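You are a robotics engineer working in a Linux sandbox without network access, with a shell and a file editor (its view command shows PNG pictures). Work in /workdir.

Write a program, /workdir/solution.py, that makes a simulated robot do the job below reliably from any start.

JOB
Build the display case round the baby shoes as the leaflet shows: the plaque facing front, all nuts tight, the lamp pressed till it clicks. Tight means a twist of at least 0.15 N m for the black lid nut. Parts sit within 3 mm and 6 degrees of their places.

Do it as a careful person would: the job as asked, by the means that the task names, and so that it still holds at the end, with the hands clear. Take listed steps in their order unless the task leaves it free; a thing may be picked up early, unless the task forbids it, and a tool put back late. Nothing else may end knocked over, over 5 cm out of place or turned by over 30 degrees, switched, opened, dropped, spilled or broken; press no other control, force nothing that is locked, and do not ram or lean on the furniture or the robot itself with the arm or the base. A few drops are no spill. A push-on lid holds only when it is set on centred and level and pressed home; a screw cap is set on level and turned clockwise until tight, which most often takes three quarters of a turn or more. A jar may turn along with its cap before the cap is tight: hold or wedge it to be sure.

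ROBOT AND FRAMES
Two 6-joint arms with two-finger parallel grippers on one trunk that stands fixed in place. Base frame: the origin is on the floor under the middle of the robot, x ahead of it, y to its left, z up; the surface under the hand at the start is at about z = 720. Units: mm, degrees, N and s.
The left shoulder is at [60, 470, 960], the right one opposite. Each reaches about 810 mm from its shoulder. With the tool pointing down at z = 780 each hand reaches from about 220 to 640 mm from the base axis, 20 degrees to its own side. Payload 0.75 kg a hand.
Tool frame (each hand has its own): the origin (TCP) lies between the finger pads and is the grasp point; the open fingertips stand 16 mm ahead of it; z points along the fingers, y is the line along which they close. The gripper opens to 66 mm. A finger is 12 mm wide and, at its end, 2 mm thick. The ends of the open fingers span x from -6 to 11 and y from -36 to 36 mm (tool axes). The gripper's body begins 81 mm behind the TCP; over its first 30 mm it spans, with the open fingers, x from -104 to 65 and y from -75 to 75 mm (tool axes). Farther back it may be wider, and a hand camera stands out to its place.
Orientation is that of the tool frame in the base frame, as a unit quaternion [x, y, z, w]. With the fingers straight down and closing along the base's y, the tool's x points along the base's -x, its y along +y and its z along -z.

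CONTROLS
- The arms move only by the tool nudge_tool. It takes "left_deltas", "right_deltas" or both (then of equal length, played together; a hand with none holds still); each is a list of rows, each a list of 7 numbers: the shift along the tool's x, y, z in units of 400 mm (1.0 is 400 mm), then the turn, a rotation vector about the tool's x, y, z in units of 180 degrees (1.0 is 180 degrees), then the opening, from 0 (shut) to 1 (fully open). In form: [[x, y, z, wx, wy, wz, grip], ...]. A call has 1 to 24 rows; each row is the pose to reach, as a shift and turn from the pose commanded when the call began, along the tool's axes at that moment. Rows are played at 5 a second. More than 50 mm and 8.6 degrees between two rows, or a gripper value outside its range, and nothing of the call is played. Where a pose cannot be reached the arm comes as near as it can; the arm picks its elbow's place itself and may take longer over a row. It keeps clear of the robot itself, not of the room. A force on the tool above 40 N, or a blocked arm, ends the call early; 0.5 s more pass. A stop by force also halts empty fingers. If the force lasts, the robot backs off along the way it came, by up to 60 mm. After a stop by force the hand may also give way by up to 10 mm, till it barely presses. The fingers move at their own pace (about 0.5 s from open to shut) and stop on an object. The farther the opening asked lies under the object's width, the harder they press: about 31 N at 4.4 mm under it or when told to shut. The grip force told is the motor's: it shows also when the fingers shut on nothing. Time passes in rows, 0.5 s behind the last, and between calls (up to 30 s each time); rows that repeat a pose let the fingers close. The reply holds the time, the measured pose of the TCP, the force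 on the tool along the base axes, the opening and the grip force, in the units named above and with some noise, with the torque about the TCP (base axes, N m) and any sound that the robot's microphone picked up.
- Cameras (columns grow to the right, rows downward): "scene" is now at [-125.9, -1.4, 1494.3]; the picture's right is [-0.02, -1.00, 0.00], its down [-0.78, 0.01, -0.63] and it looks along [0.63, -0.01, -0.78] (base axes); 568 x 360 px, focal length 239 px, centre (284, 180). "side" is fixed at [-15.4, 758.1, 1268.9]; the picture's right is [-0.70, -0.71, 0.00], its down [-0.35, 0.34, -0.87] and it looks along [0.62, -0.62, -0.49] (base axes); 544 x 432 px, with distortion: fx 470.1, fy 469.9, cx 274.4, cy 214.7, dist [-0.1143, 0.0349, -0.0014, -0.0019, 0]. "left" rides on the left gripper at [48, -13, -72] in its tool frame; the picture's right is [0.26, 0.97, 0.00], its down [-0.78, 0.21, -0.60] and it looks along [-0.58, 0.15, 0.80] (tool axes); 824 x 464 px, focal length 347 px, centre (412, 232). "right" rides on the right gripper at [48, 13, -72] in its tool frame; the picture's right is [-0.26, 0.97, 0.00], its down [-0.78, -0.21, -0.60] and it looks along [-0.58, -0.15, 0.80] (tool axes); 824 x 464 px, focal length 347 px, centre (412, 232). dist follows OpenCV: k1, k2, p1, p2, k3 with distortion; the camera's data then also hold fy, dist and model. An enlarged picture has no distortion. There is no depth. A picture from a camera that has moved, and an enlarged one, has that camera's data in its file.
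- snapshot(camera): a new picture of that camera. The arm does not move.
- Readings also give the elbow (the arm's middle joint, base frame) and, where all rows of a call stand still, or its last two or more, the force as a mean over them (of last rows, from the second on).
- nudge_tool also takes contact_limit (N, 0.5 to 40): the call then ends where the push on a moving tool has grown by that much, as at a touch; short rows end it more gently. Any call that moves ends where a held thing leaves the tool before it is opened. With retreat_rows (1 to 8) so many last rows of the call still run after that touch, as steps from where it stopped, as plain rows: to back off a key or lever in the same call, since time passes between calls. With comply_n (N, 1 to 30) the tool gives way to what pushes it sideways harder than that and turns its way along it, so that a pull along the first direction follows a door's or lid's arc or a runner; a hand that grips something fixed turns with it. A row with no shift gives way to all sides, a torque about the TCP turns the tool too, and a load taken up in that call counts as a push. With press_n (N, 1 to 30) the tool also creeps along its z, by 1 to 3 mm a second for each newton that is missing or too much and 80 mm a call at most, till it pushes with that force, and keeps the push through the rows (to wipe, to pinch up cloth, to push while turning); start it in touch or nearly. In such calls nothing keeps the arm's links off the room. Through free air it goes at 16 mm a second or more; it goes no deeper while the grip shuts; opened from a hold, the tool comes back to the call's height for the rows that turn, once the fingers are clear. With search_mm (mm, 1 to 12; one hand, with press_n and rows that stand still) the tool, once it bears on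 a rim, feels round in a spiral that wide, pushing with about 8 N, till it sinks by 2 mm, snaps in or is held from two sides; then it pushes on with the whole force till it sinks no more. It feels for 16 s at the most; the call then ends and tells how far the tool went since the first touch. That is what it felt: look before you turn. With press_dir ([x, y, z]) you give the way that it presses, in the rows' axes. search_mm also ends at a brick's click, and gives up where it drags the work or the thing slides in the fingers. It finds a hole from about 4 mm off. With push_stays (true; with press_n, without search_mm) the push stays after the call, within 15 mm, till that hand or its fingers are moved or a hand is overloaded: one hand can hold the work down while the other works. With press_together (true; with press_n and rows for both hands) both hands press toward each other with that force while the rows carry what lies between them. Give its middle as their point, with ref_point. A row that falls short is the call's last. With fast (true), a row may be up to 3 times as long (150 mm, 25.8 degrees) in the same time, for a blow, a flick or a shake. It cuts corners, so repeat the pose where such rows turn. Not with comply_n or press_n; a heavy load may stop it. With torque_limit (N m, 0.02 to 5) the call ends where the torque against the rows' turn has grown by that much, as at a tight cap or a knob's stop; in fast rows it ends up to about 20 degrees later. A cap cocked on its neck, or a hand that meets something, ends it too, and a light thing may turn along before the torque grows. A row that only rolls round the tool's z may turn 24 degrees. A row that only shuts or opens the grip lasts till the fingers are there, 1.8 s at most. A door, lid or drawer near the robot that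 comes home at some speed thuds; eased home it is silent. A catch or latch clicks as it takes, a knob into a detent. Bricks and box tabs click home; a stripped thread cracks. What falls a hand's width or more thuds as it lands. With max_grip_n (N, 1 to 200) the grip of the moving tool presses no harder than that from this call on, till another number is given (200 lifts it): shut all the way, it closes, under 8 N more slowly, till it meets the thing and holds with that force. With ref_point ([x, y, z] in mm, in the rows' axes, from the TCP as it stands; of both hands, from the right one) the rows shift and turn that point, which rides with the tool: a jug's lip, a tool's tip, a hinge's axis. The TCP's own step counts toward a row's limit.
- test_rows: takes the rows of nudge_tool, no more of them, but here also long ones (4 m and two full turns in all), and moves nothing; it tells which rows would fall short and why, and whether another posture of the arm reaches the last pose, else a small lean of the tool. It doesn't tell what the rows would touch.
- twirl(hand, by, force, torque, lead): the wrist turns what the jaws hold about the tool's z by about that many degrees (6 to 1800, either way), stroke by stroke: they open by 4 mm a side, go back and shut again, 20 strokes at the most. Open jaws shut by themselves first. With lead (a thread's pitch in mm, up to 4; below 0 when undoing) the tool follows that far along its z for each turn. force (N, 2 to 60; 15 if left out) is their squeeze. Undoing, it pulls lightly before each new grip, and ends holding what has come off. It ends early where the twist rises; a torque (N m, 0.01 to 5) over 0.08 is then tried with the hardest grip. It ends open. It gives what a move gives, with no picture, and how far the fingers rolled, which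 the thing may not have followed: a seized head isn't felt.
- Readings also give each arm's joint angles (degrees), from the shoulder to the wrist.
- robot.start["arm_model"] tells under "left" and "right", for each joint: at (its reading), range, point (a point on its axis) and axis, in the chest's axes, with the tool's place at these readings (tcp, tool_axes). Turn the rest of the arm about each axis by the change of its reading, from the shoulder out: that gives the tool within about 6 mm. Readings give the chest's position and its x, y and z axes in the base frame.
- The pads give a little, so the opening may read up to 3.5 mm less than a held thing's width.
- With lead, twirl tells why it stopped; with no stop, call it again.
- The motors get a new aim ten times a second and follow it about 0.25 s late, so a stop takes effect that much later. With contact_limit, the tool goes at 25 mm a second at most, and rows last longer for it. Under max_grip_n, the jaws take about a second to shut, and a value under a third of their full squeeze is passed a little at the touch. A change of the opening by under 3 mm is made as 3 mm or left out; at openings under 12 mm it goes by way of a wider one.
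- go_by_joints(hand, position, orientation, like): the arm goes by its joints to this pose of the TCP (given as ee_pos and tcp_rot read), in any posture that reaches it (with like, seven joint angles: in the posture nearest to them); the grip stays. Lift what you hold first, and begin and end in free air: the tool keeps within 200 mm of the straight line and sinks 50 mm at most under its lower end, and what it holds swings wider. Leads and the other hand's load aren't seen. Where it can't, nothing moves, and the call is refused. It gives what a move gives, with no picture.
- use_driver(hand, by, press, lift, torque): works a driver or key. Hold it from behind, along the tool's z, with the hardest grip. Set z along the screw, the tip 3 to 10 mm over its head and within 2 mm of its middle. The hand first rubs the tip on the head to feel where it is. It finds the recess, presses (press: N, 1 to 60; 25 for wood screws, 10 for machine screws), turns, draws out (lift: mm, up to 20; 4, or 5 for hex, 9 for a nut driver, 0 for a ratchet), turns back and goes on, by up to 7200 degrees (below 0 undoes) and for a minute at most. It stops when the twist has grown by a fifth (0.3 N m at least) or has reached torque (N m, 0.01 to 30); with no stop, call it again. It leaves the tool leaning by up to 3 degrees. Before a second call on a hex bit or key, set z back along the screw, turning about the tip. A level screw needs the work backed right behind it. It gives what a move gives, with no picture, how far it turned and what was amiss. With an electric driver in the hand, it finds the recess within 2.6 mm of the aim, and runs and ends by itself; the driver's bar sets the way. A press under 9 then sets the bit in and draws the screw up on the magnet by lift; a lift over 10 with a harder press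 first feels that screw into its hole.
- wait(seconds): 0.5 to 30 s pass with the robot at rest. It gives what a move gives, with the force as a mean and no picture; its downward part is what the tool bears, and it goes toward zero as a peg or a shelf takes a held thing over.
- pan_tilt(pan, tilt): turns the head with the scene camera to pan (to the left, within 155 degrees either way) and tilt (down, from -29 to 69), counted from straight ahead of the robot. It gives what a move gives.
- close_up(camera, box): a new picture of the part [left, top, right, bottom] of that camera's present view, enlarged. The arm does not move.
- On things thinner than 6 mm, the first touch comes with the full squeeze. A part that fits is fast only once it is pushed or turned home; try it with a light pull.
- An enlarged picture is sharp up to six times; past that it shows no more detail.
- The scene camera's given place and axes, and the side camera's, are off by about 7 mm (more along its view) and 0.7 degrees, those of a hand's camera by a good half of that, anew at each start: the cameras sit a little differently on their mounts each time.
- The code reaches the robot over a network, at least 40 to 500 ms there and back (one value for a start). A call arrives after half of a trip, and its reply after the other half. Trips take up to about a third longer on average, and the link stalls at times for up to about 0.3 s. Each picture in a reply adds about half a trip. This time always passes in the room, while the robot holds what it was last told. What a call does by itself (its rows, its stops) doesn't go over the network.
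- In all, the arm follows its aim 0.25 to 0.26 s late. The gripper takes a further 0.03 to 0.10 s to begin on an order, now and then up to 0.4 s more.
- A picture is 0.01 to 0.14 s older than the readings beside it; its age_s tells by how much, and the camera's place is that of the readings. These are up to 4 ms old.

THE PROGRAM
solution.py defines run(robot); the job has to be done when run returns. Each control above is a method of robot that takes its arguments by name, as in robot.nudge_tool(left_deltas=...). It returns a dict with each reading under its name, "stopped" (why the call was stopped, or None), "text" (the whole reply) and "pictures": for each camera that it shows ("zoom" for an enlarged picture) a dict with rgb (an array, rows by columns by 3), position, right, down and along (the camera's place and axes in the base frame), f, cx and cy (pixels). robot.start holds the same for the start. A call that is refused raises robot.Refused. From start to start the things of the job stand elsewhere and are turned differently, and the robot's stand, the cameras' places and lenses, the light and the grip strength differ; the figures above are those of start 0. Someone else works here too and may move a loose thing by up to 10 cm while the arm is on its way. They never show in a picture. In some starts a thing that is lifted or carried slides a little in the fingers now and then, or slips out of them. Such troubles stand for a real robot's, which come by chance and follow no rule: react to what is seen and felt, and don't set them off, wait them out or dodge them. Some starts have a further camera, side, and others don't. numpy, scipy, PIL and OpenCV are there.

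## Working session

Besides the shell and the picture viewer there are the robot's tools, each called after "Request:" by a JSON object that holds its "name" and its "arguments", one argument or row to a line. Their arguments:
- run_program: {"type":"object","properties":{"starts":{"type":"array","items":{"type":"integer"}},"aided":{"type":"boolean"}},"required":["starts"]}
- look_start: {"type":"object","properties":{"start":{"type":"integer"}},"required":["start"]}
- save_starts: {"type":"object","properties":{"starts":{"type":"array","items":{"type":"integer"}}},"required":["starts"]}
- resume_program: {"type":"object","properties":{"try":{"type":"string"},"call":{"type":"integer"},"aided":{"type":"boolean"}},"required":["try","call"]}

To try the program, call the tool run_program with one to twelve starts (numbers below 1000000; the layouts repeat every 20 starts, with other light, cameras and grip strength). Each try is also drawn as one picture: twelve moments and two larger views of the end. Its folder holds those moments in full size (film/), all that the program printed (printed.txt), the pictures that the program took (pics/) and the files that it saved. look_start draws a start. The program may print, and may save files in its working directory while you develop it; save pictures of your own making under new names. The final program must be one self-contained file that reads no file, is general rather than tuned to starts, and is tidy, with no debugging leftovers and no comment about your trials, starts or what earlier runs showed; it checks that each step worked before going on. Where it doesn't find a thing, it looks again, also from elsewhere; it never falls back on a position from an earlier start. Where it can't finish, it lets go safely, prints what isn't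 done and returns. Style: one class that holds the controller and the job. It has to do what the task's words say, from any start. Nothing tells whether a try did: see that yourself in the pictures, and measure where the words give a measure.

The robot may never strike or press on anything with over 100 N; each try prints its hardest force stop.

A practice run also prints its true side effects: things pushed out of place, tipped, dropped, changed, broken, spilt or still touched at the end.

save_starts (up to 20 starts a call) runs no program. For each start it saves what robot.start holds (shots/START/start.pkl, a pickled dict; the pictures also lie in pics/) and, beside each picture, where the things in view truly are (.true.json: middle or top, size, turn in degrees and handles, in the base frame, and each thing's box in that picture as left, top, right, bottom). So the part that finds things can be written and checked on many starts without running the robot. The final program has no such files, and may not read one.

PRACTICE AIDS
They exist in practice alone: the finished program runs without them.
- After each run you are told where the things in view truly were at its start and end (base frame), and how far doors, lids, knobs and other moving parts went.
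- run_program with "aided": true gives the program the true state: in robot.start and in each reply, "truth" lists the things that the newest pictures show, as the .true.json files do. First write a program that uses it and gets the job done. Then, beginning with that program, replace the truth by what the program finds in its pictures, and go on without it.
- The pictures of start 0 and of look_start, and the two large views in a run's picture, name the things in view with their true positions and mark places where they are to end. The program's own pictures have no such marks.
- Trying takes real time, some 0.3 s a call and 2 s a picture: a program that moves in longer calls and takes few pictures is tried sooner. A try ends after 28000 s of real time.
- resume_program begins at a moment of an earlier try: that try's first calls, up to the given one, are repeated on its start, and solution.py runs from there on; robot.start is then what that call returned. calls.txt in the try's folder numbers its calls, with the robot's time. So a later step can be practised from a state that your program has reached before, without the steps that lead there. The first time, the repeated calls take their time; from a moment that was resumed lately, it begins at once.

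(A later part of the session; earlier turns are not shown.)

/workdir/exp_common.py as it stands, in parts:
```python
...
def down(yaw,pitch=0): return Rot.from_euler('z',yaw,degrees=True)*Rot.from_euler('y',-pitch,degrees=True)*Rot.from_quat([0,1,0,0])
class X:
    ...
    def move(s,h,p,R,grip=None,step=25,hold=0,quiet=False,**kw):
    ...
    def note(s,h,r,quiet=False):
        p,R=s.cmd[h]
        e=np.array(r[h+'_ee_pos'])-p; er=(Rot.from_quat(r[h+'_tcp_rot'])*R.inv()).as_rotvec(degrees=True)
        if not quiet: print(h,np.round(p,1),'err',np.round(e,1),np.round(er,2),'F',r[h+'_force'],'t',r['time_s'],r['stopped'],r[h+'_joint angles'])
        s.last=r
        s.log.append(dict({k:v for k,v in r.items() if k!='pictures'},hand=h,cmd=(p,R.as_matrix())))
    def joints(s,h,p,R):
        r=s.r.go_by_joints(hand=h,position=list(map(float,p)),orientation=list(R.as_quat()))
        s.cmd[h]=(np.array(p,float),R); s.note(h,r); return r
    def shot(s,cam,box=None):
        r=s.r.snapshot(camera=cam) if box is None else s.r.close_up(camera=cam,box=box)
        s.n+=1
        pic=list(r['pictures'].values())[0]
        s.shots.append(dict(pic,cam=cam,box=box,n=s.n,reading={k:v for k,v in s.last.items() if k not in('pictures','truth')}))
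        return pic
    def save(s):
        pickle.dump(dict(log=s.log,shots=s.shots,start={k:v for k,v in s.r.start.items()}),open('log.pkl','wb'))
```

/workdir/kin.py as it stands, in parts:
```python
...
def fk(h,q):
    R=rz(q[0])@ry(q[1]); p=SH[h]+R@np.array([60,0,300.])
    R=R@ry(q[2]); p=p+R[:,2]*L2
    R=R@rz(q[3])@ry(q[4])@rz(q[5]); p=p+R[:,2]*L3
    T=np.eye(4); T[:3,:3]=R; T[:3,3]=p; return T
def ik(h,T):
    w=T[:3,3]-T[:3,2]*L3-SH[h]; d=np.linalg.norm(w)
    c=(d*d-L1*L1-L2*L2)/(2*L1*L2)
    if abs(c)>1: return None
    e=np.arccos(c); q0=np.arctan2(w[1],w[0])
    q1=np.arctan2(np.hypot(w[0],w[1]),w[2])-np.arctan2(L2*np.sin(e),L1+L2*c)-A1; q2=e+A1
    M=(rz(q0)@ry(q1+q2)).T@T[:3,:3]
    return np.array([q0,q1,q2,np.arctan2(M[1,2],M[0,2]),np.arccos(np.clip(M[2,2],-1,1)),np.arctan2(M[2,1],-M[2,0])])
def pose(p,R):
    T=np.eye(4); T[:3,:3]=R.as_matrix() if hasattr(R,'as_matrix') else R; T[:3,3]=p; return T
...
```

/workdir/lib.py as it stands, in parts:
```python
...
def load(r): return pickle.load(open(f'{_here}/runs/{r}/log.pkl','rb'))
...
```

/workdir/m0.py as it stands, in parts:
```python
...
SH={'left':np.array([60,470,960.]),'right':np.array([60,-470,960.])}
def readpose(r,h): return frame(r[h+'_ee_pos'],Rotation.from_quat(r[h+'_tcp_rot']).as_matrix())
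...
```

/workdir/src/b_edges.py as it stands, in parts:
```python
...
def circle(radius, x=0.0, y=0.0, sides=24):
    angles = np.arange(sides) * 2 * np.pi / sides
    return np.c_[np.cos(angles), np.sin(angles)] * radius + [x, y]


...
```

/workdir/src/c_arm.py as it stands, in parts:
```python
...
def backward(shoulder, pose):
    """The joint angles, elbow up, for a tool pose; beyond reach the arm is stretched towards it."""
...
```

View /tmp/a.png

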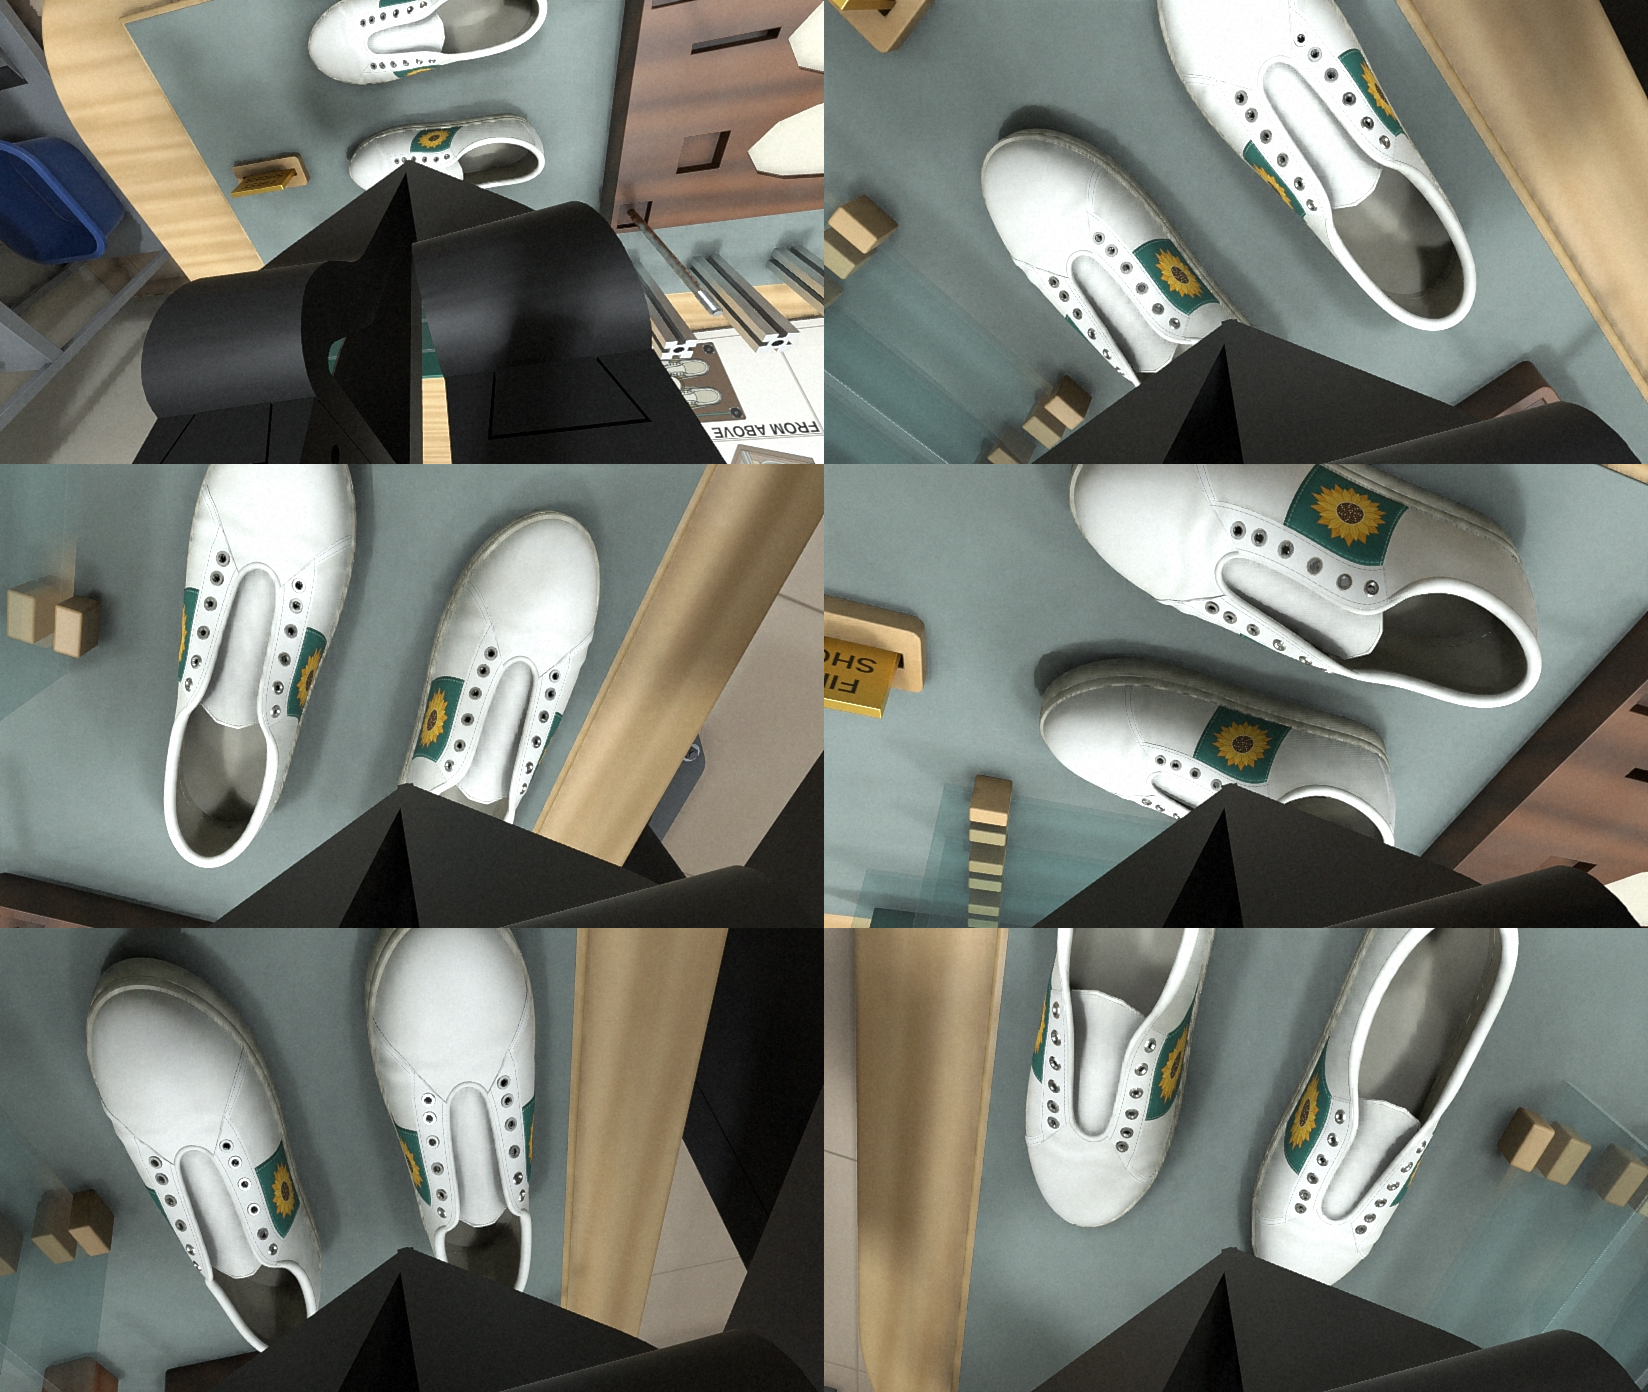

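View /tmp/b.png

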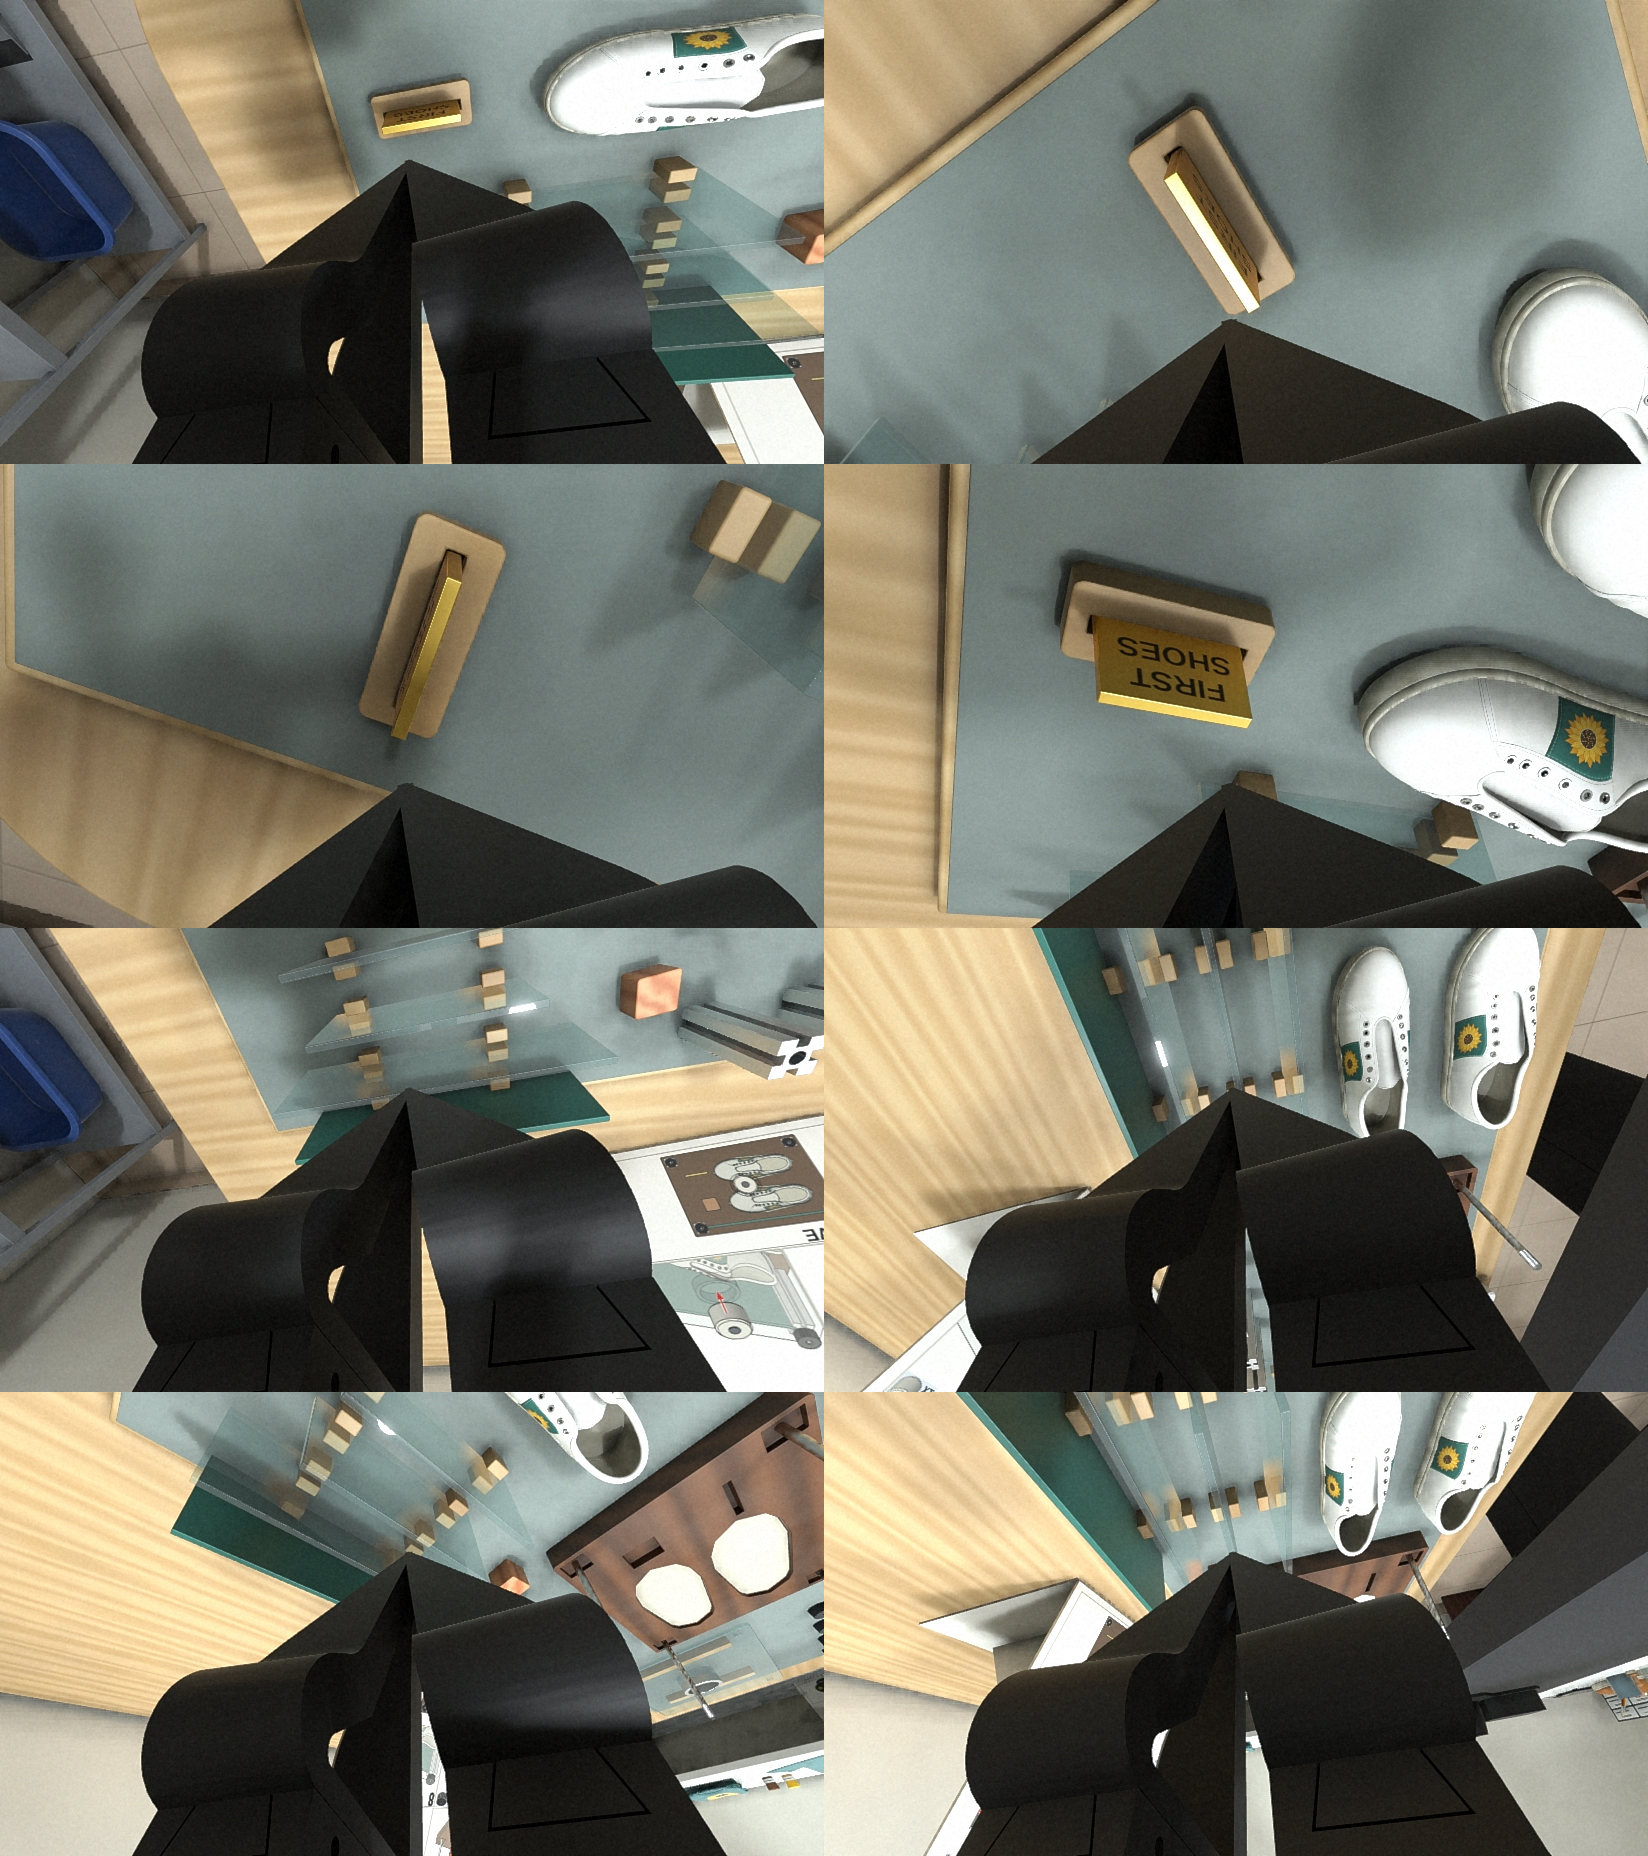

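View /tmp/c.png

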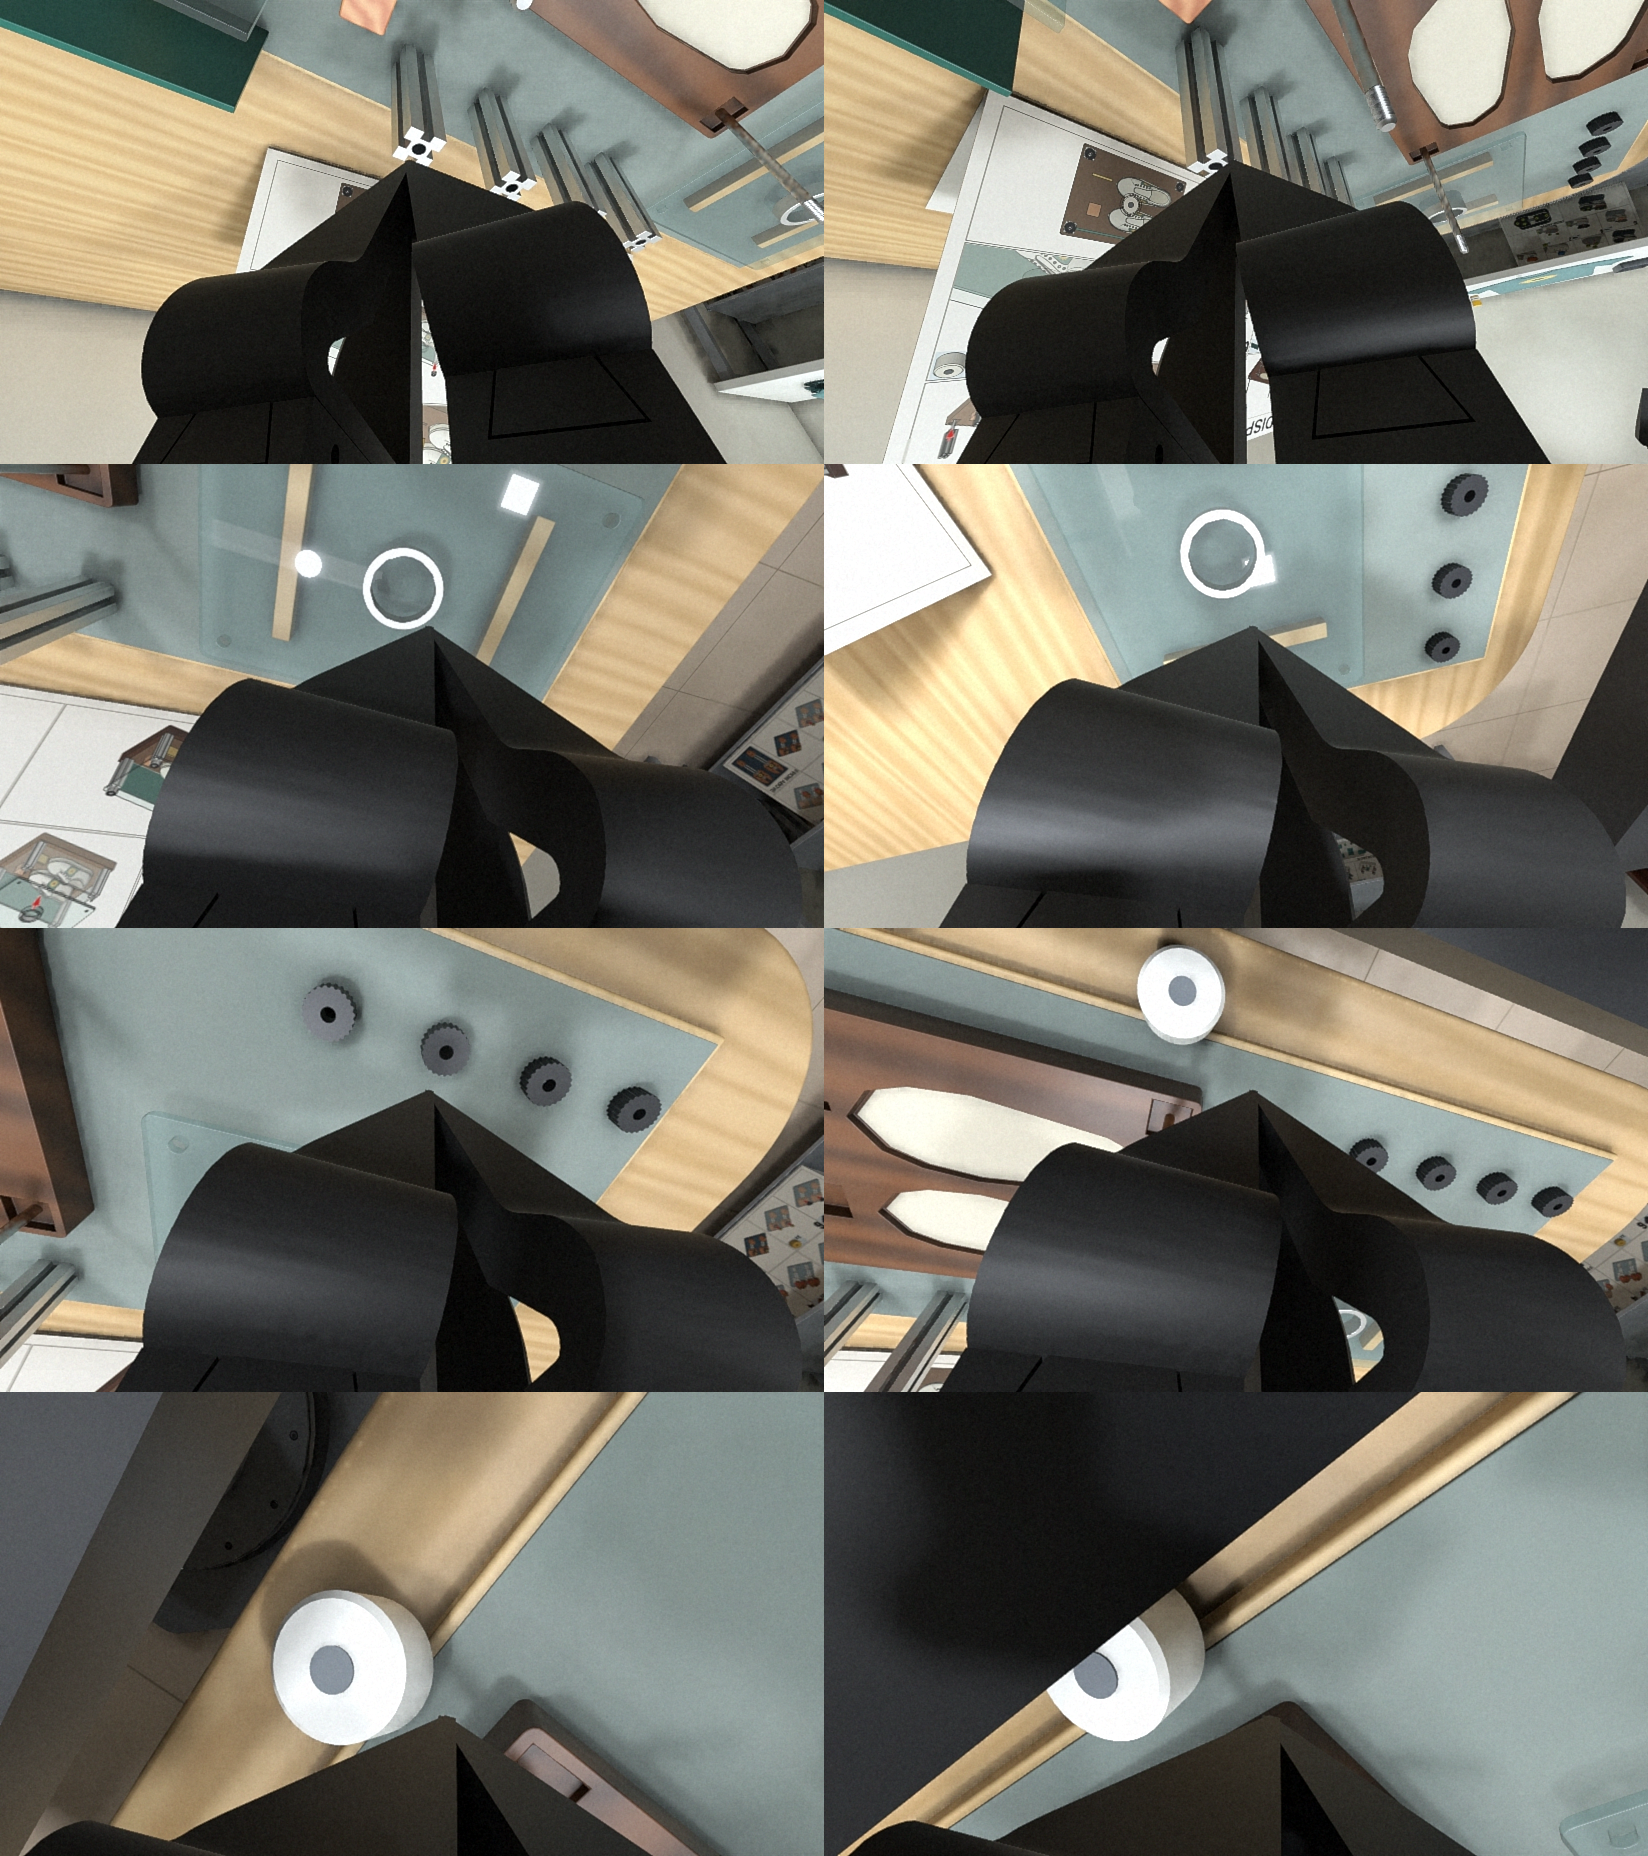

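```bash
cd /workdir && cat kin.py exp_common.py > solution.py && cat >> solution.py <<'E'
def run(robot):
    x=X(robot); D=np.pi/180
    def aim(h,q,rows=1,tag=''):
        T=fk(h,q*D); x.move(h,T[:3,3],Rot.from_matrix(T[:3,:3]),hold=rows-1,quiet=True); x.log[-1].update(q=q.copy(),tag=tag)
    def wait(h,q,s,tag):
        r=robot.wait(seconds=s); x.note(h,r,True); x.log[-1].update(q=q.copy(),tag=tag)
    for h,sg in(('left',1),('right',-1)):
        x.joints(h,[300,520*sg,1020],down(0))
    for h,sg,p,R in(('right',-1,[400,-300,930],down(20,0)),('left',1,[560,60,950],down(-35,35)),('right',-1,[480,-90,930],down(120,0))):
        x.joints(h,p,R); q=ik(h,pose(p,R))/D
        for k in range(4): wait(h,q,1+2*k,'creep')
        for d in [1]*10+[-1]*20+[1]*14:
            q=q+.25*d; aim(h,q,1,'stair')
        for k in range(4): wait(h,q,1+2*k,'creep')
        for d in (2,-2,2,-1.5,1.5,-1,1,-3,3):
            q=q+d; aim(h,q,1,'jump'); wait(h,q,.5,'jump'); wait(h,q,1,'jump')
        x.joints(h,[300,520*sg,1020],down(0))
    x.shot('left')
    x.save()
E
```

```text
(no output)
```

Request:
{"name": "run_program", "arguments": {
  "starts": [17,11]
}}

```text
start 17: the program ran to its end; ended at 332 s after 246 calls; force stops 0; side effects: none; picture: runs/008_start17/film.png
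truly, at the start (base frame, mm): baby shoe middle [353.0, -235.0, 754.0], turned -90.0 degrees; baby shoe middle [275.0, -235.0, 754.0], turned -90.0 degrees; cedar cube middle [468.0, -130.0, 742.0], turned -86.0 degrees; brass plaque middle [348.0, -365.0, 746.0], turned -90.0 degrees; grooved corner post middle [495.0, 90.0, 771.0], turned -90.0 degrees; grooved corner post middle [495.0, 30.0, 771.0], turned -90.0 degrees; grooved corner post middle [495.0, -30.0, 771.0], turned -90.0 degrees; grooved corner post middle [495.0, -90.0, 771.0], turned -90.0 degrees; green back panel middle [518.0, -270.0, 768.0], turned -90.0 degrees; long clear pane middle [483.0, -270.0, 768.0], turned -90.0 degrees; short clear pane middle [448.0, -270.0, 768.0], turned -90.0 degrees; short clear pane middle [413.0, -270.0, 768.0], turned -90.0 degrees; clear case lid middle [428.0, 280.0, 751.0], turned -90.0 degrees; black lid nut middle [278.0, 392.0, 736.0], turned -90.0 degrees; black lid nut middle [278.0, 339.0, 736.0], turned -90.0 degrees; black lid nut middle [278.0, 286.0, 736.0], turned -90.0 degrees
truly, at the end (base frame, mm): baby shoe middle [353.0, -235.0, 754.0], turned -90.0 degrees; baby shoe middle [275.0, -235.0, 754.0], turned -90.0 degrees; cedar cube middle [468.0, -130.0, 742.0], turned -86.0 degrees; brass plaque middle [348.0, -365.0, 746.0], turned -90.0 degrees; grooved corner post middle [495.0, 90.0, 771.0], turned -90.0 degrees; grooved corner post middle [495.0, 30.0, 771.0], turned -90.0 degrees; grooved corner post middle [495.0, -30.0, 771.0], turned -90.0 degrees; grooved corner post middle [495.0, -90.0, 771.0], turned -90.0 degrees; green back panel middle [518.0, -270.0, 768.0], turned -90.0 degrees; long clear pane middle [483.0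, -270.0, 768.0], turned -90.0 degrees; short clear pane middle [448.0, -270.0, 768.0], turned -90.0 degrees; short clear pane middle [413.0, -270.0, 768.0], turned -90.0 degrees; clear case lid middle [428.0, 280.0, 751.0], turned -90.0 degrees; black lid nut middle [278.0, 392.0, 736.0], turned -90.0 degrees; black lid nut middle [278.0, 339.0, 736.0], turned -90.0 degrees; black lid nut middle [278.0, 286.0, 736.0], turned -90.0 degrees
left [ 300.  520. 1020.] err [ 0.1 -0.6 -4. ] [-0.11  1.15  0.  ] F [5.2, 1.2, 1.8] t 2.0 None [-11.5, -20.1, 0.0, 119.0, -0.1, 82.2, -11.6]
right [ 300. -520. 1020.] err [ 0.8  1.7 -3.9] [0.11 1.03 0.  ] F [3.9, -0.1, 1.7] t 4.0 None [-11.2, -20.2, 0.0, 119.0, -0.1, 82.1, -11.3]
right [ 400. -300.  930.] err [-5.3 -3.5 -6.5] [-0.65  1.05  0.04] F [-4.0, -2.2, -0.8] t 5.6 None [26.5, 8.8, 0.0, 105.6, -0.1, 66.8, 6.5]
right [ 300. -520. 1020.] err [ 1.3  1.5 -3.9] [0.23 0.92 0.23] F [5.1, -0.4, 1.6] t 111.7 None [-11.4, -20.1, 0.0, 119.0, 0.0, 82.0, -11.7]
left [560.  60. 950.] err [ -6.    1.5 -15.6] [ 1.33  1.4  -0.27] F [-6.6, 6.2, -0.1] t 113.7 None [40.6, 39.5, 0.0, 60.4, -4.3, 47.3, 7.1]
left [ 300.  520. 1020.] err [ 1.6 -0.2 -3.9] [ 0.    0.69 -0.23] F [4.2, 0.2, 1.4] t 221.5 None [-11.5, -20.1, 0.0, 119.0, -0.1, 81.8, -11.7]
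right [480. -90. 930.] err [ -2.1  -2.6 -10.9] [-1.02  0.99 -0.41] F [-8.9, -7.1, -1.4] t 223.9 None [42.1, 50.2, 0.0, 37.4, -0.1, 93.9, -77.6]
right [ 300. -520. 1020.] err [ 0.6  1.1 -4.4] [0.23 0.92 0.57] F [4.0, -0.6, 2.2] t 331.9 None [-11.5, -20.2, 0.0, 119.1, 0.0, 82.1, -12.1]

start 11: the program ran to its end; ended at 326 s after 246 calls; force stops 0; side effects: none; picture: runs/008_start11/film.png
truly, at the start (base frame, mm): baby shoe middle [403.0, -235.0, 754.0], turned -90.0 degrees; baby shoe middle [325.0, -235.0, 754.0], turned -90.0 degrees; cedar cube middle [421.0, -451.0, 732.0], turned 123.0 degrees; brass plaque middle [398.0, -365.0, 746.0], turned -90.0 degrees; grooved corner post middle [545.0, 90.0, 771.0], turned -90.0 degrees; grooved corner post middle [545.0, 30.0, 771.0], turned -90.0 degrees; grooved corner post middle [545.0, -30.0, 771.0], turned -90.0 degrees; grooved corner post middle [545.0, -90.0, 771.0], turned -90.0 degrees; green back panel middle [568.0, -270.0, 768.0], turned -90.0 degrees; long clear pane middle [533.0, -270.0, 768.0], turned -90.0 degrees; short clear pane middle [498.0, -270.0, 768.0], turned -90.0 degrees; short clear pane middle [463.0, -270.0, 768.0], turned -90.0 degrees; clear case lid middle [478.0, 280.0, 751.0], turned -90.0 degrees; black lid nut middle [328.0, 392.0, 736.0], turned -90.0 degrees; black lid nut middle [319.0, 329.0, 736.0], turned -155.0 degrees; black lid nut middle [328.0, 286.0, 736.0], turned -90.0 degrees
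truly, at the end (base frame, mm): baby shoe middle [403.0, -235.0, 754.0], turned -90.0 degrees; baby shoe middle [325.0, -235.0, 754.0], turned -90.0 degrees; cedar cube middle [421.0, -451.0, 732.0], turned 123.0 degrees; brass plaque middle [398.0, -365.0, 746.0], turned -90.0 degrees; grooved corner post middle [545.0, 90.0, 771.0], turned -90.0 degrees; grooved corner post middle [545.0, 30.0, 771.0], turned -90.0 degrees; grooved corner post middle [545.0, -30.0, 771.0], turned -90.0 degrees; grooved corner post middle [545.0, -90.0, 771.0], turned -90.0 degrees; green back panel middle [568.0, -270.0, 768.0], turned -90.0 degrees; long clear pane middle [533.0, -270.0, 768.0], turned -90.0 degrees; short clear pane middle [498.0, -270.0, 768.0], turned -90.0 degrees; short clear pane middle [463.0, -270.0, 768.0], turned -90.0 degrees; clear case lid middle [478.0, 280.0, 751.0], turned -90.0 degrees; black lid nut middle [328.0, 392.0, 736.0], turned -90.0 degrees; black lid nut middle [319.0, 329.0, 736.0], turned -155.0 degrees; black lid nut middle [328.0, 286.0, 736.0], turned -90.0 degrees
left [ 300.  520. 1020.] err [ 1.  -1.6 -3.6] [-0.11  0.92 -0.11] F [4.0, 0.6, 1.5] t 2.0 None [-11.3, -20.1, 0.0, 119.0, -0.1, 82.1, -11.4]
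right [ 300. -520. 1020.] err [ 0.9  1.1 -3. ] [ 0.23  0.92 -0.11] F [4.3, -0.8, 1.1] t 4.0 None [-11.5, -20.1, 0.0, 118.9, 0.0, 82.2, -11.4]
right [ 400. -300.  930.] err [-5.8 -4.6 -7. ] [-0.54  1.07  0.04] F [-3.9, -2.9, -0.9] t 5.5 None [26.3, 8.7, 0.0, 105.9, 0.0, 66.7, 6.1]
right [ 300. -520. 1020.] err [ 1.5  1.  -3.6] [ 0.23  0.92 -0.11] F [4.5, -1.1, 1.7] t 109.7 None [-11.5, -20.0, 0.0, 118.8, 0.0, 82.1, -11.5]
left [560.  60. 950.] err [ -5.2   2.7 -15.2] [ 1.3   1.79 -0.2 ] F [-7.5, 6.2, -0.1] t 111.8 None [40.3, 39.7, 0.0, 60.0, -3.8, 47.8, 6.8]
left [ 300.  520. 1020.] err [ 1.2 -1.1 -3.2] [0.34 0.69 0.  ] F [4.2, -0.5, 0.6] t 218.3 None [-11.1, -20.3, 0.0, 119.0, -0.4, 81.9, -11.1]
right [480. -90. 930.] err [ -2.5  -2.8 -11.4] [-1.2   1.36 -0.26] F [-10.8, -8.5, -3.1] t 220.7 None [42.1, 50.4, 0.0, 37.1, 0.0, 94.3, -77.6]
right [ 300. -520. 1020.] err [ 1.   0.6 -3.2] [0.34 1.03 0.57] F [4.1, -0.7, 0.8] t 325.9 None [-11.6, -20.0, 0.0, 118.8, 0.1, 82.3, -12.2]
```

```bash
cd /workdir && python3 -c "import matplotlib" ; cat > t11.py <<'E'
from m0 import *
ims=[]
for st in (17,11):
    d=load(f'008_start{st}'); L=[l for l in d['log'] if 'q' in l]
    n=len(L)//3
    for b in range(3):
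        B=L[b*n:(b+1)*n]; h=B[0]['hand']
        q=np.array([l['q'] for l in B]); m=np.array([backward(SH[h],readpose(l,h)) for l in B])
        ja=np.array([np.delete(l[h+'_joint angles'],2) for l in B])*([1]*6 if h=='right' else [-1,1,1,-1,1,-1])
        if b==0: print((ja-m).mean(0),(ja-m).std(0))
        im=np.full((260,1800,3),255,np.uint8)
        for j in range(6):
            cv2.line(im,(j*300,130),(j*300+290,130),(200,200,200))
            for y in(-1,-.5,.5,1): cv2.line(im,(j*300,int(130-y*100)),(j*300+290,int(130-y*100)),(235,235,235))
            for k in range(n):
                cv2.circle(im,(int(j*300+k*3.6),int(130-(ja[k,j]-q[k,j])*100)),1,(255,0,0),-1)
                cv2.circle(im,(int(j*300+k*3.6),int(130-(m[k,j]-q[k,j])*100)),1,(0,0,255),-1)
        ims.append(im)
save('/tmp/a.png',np.vstack(ims))
print({k:v for k,v in d['shots'][0].items() if k not in('rgb','reading')}); print(L[50]['text'])
E
python3 t11.py
```

```text
[ 0.01  0.09 -0.13  0.01  0.07 -0.05] [0.04 0.04 0.06 0.06 0.07 0.06]
[-0.01  0.1  -0.13  0.01  0.08 -0.07] [0.04 0.04 0.05 0.06 0.06 0.07]
{'position': array([ 251.8,  507.8, 1088. ]), 'right': array([-0.26,  0.97, -0.  ]), 'down': array([0.79, 0.21, 0.58]), 'along': array([ 0.56,  0.15, -0.81]), 'f': 346.7, 'cx': 412.0, 'cy': 232.0, 'age_s': 0.042, 'cam': 'left', 'box': None, 'n': 1}
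time_s: 68.4
left_ee_pos: [299.0, 519.4, 1015.5]
left_tcp_rot: [0.0, 1.0, -0.001, -0.008]
left_force: [-0.1, -0.6, -0.2]
left_mean force: [0.54, -0.06, -0.15]
left_torque: [-0.03, 0.03, 0.0]
left_finger_gap: 66.1
left_grip_force: 0.0
left_joint angles: [-11.6, -20.5, 0.0, 119.4, -0.1, 82.0, -11.6]
left_elbow: [12.0, 460.0, 1261.8]
right_ee_pos: [384.8, -297.9, 916.3]
right_tcp_rot: [-0.172, 0.985, -0.004, -0.033]
right_force: [-0.7, -0.2, 2.0]
right_mean force: [0.47, -0.19, 1.36]
right_torque: [0.0, -0.04, 0.08]
right_finger_gap: 66.1
right_grip_force: 0.0
right_joint angles: [27.5, 9.9, 0.0, 105.7, 0.7, 68.2, 7.4]
right_elbow: [157.9, -418.8, 1244.9]
chest position: [0.0, 0.2, 960.1]
chest axes: [[1.0, 0.0, 0.0], [0.0, 1.0, 0.0], [0.0, 0.0, 1.0]]
head pan, tilt: [4.5, 61.6]Traceback (most recent call last):
  File "<string>", line 1, in <module>
    import matplotlib
ModuleNotFoundError: No module named 'matplotlib'
```

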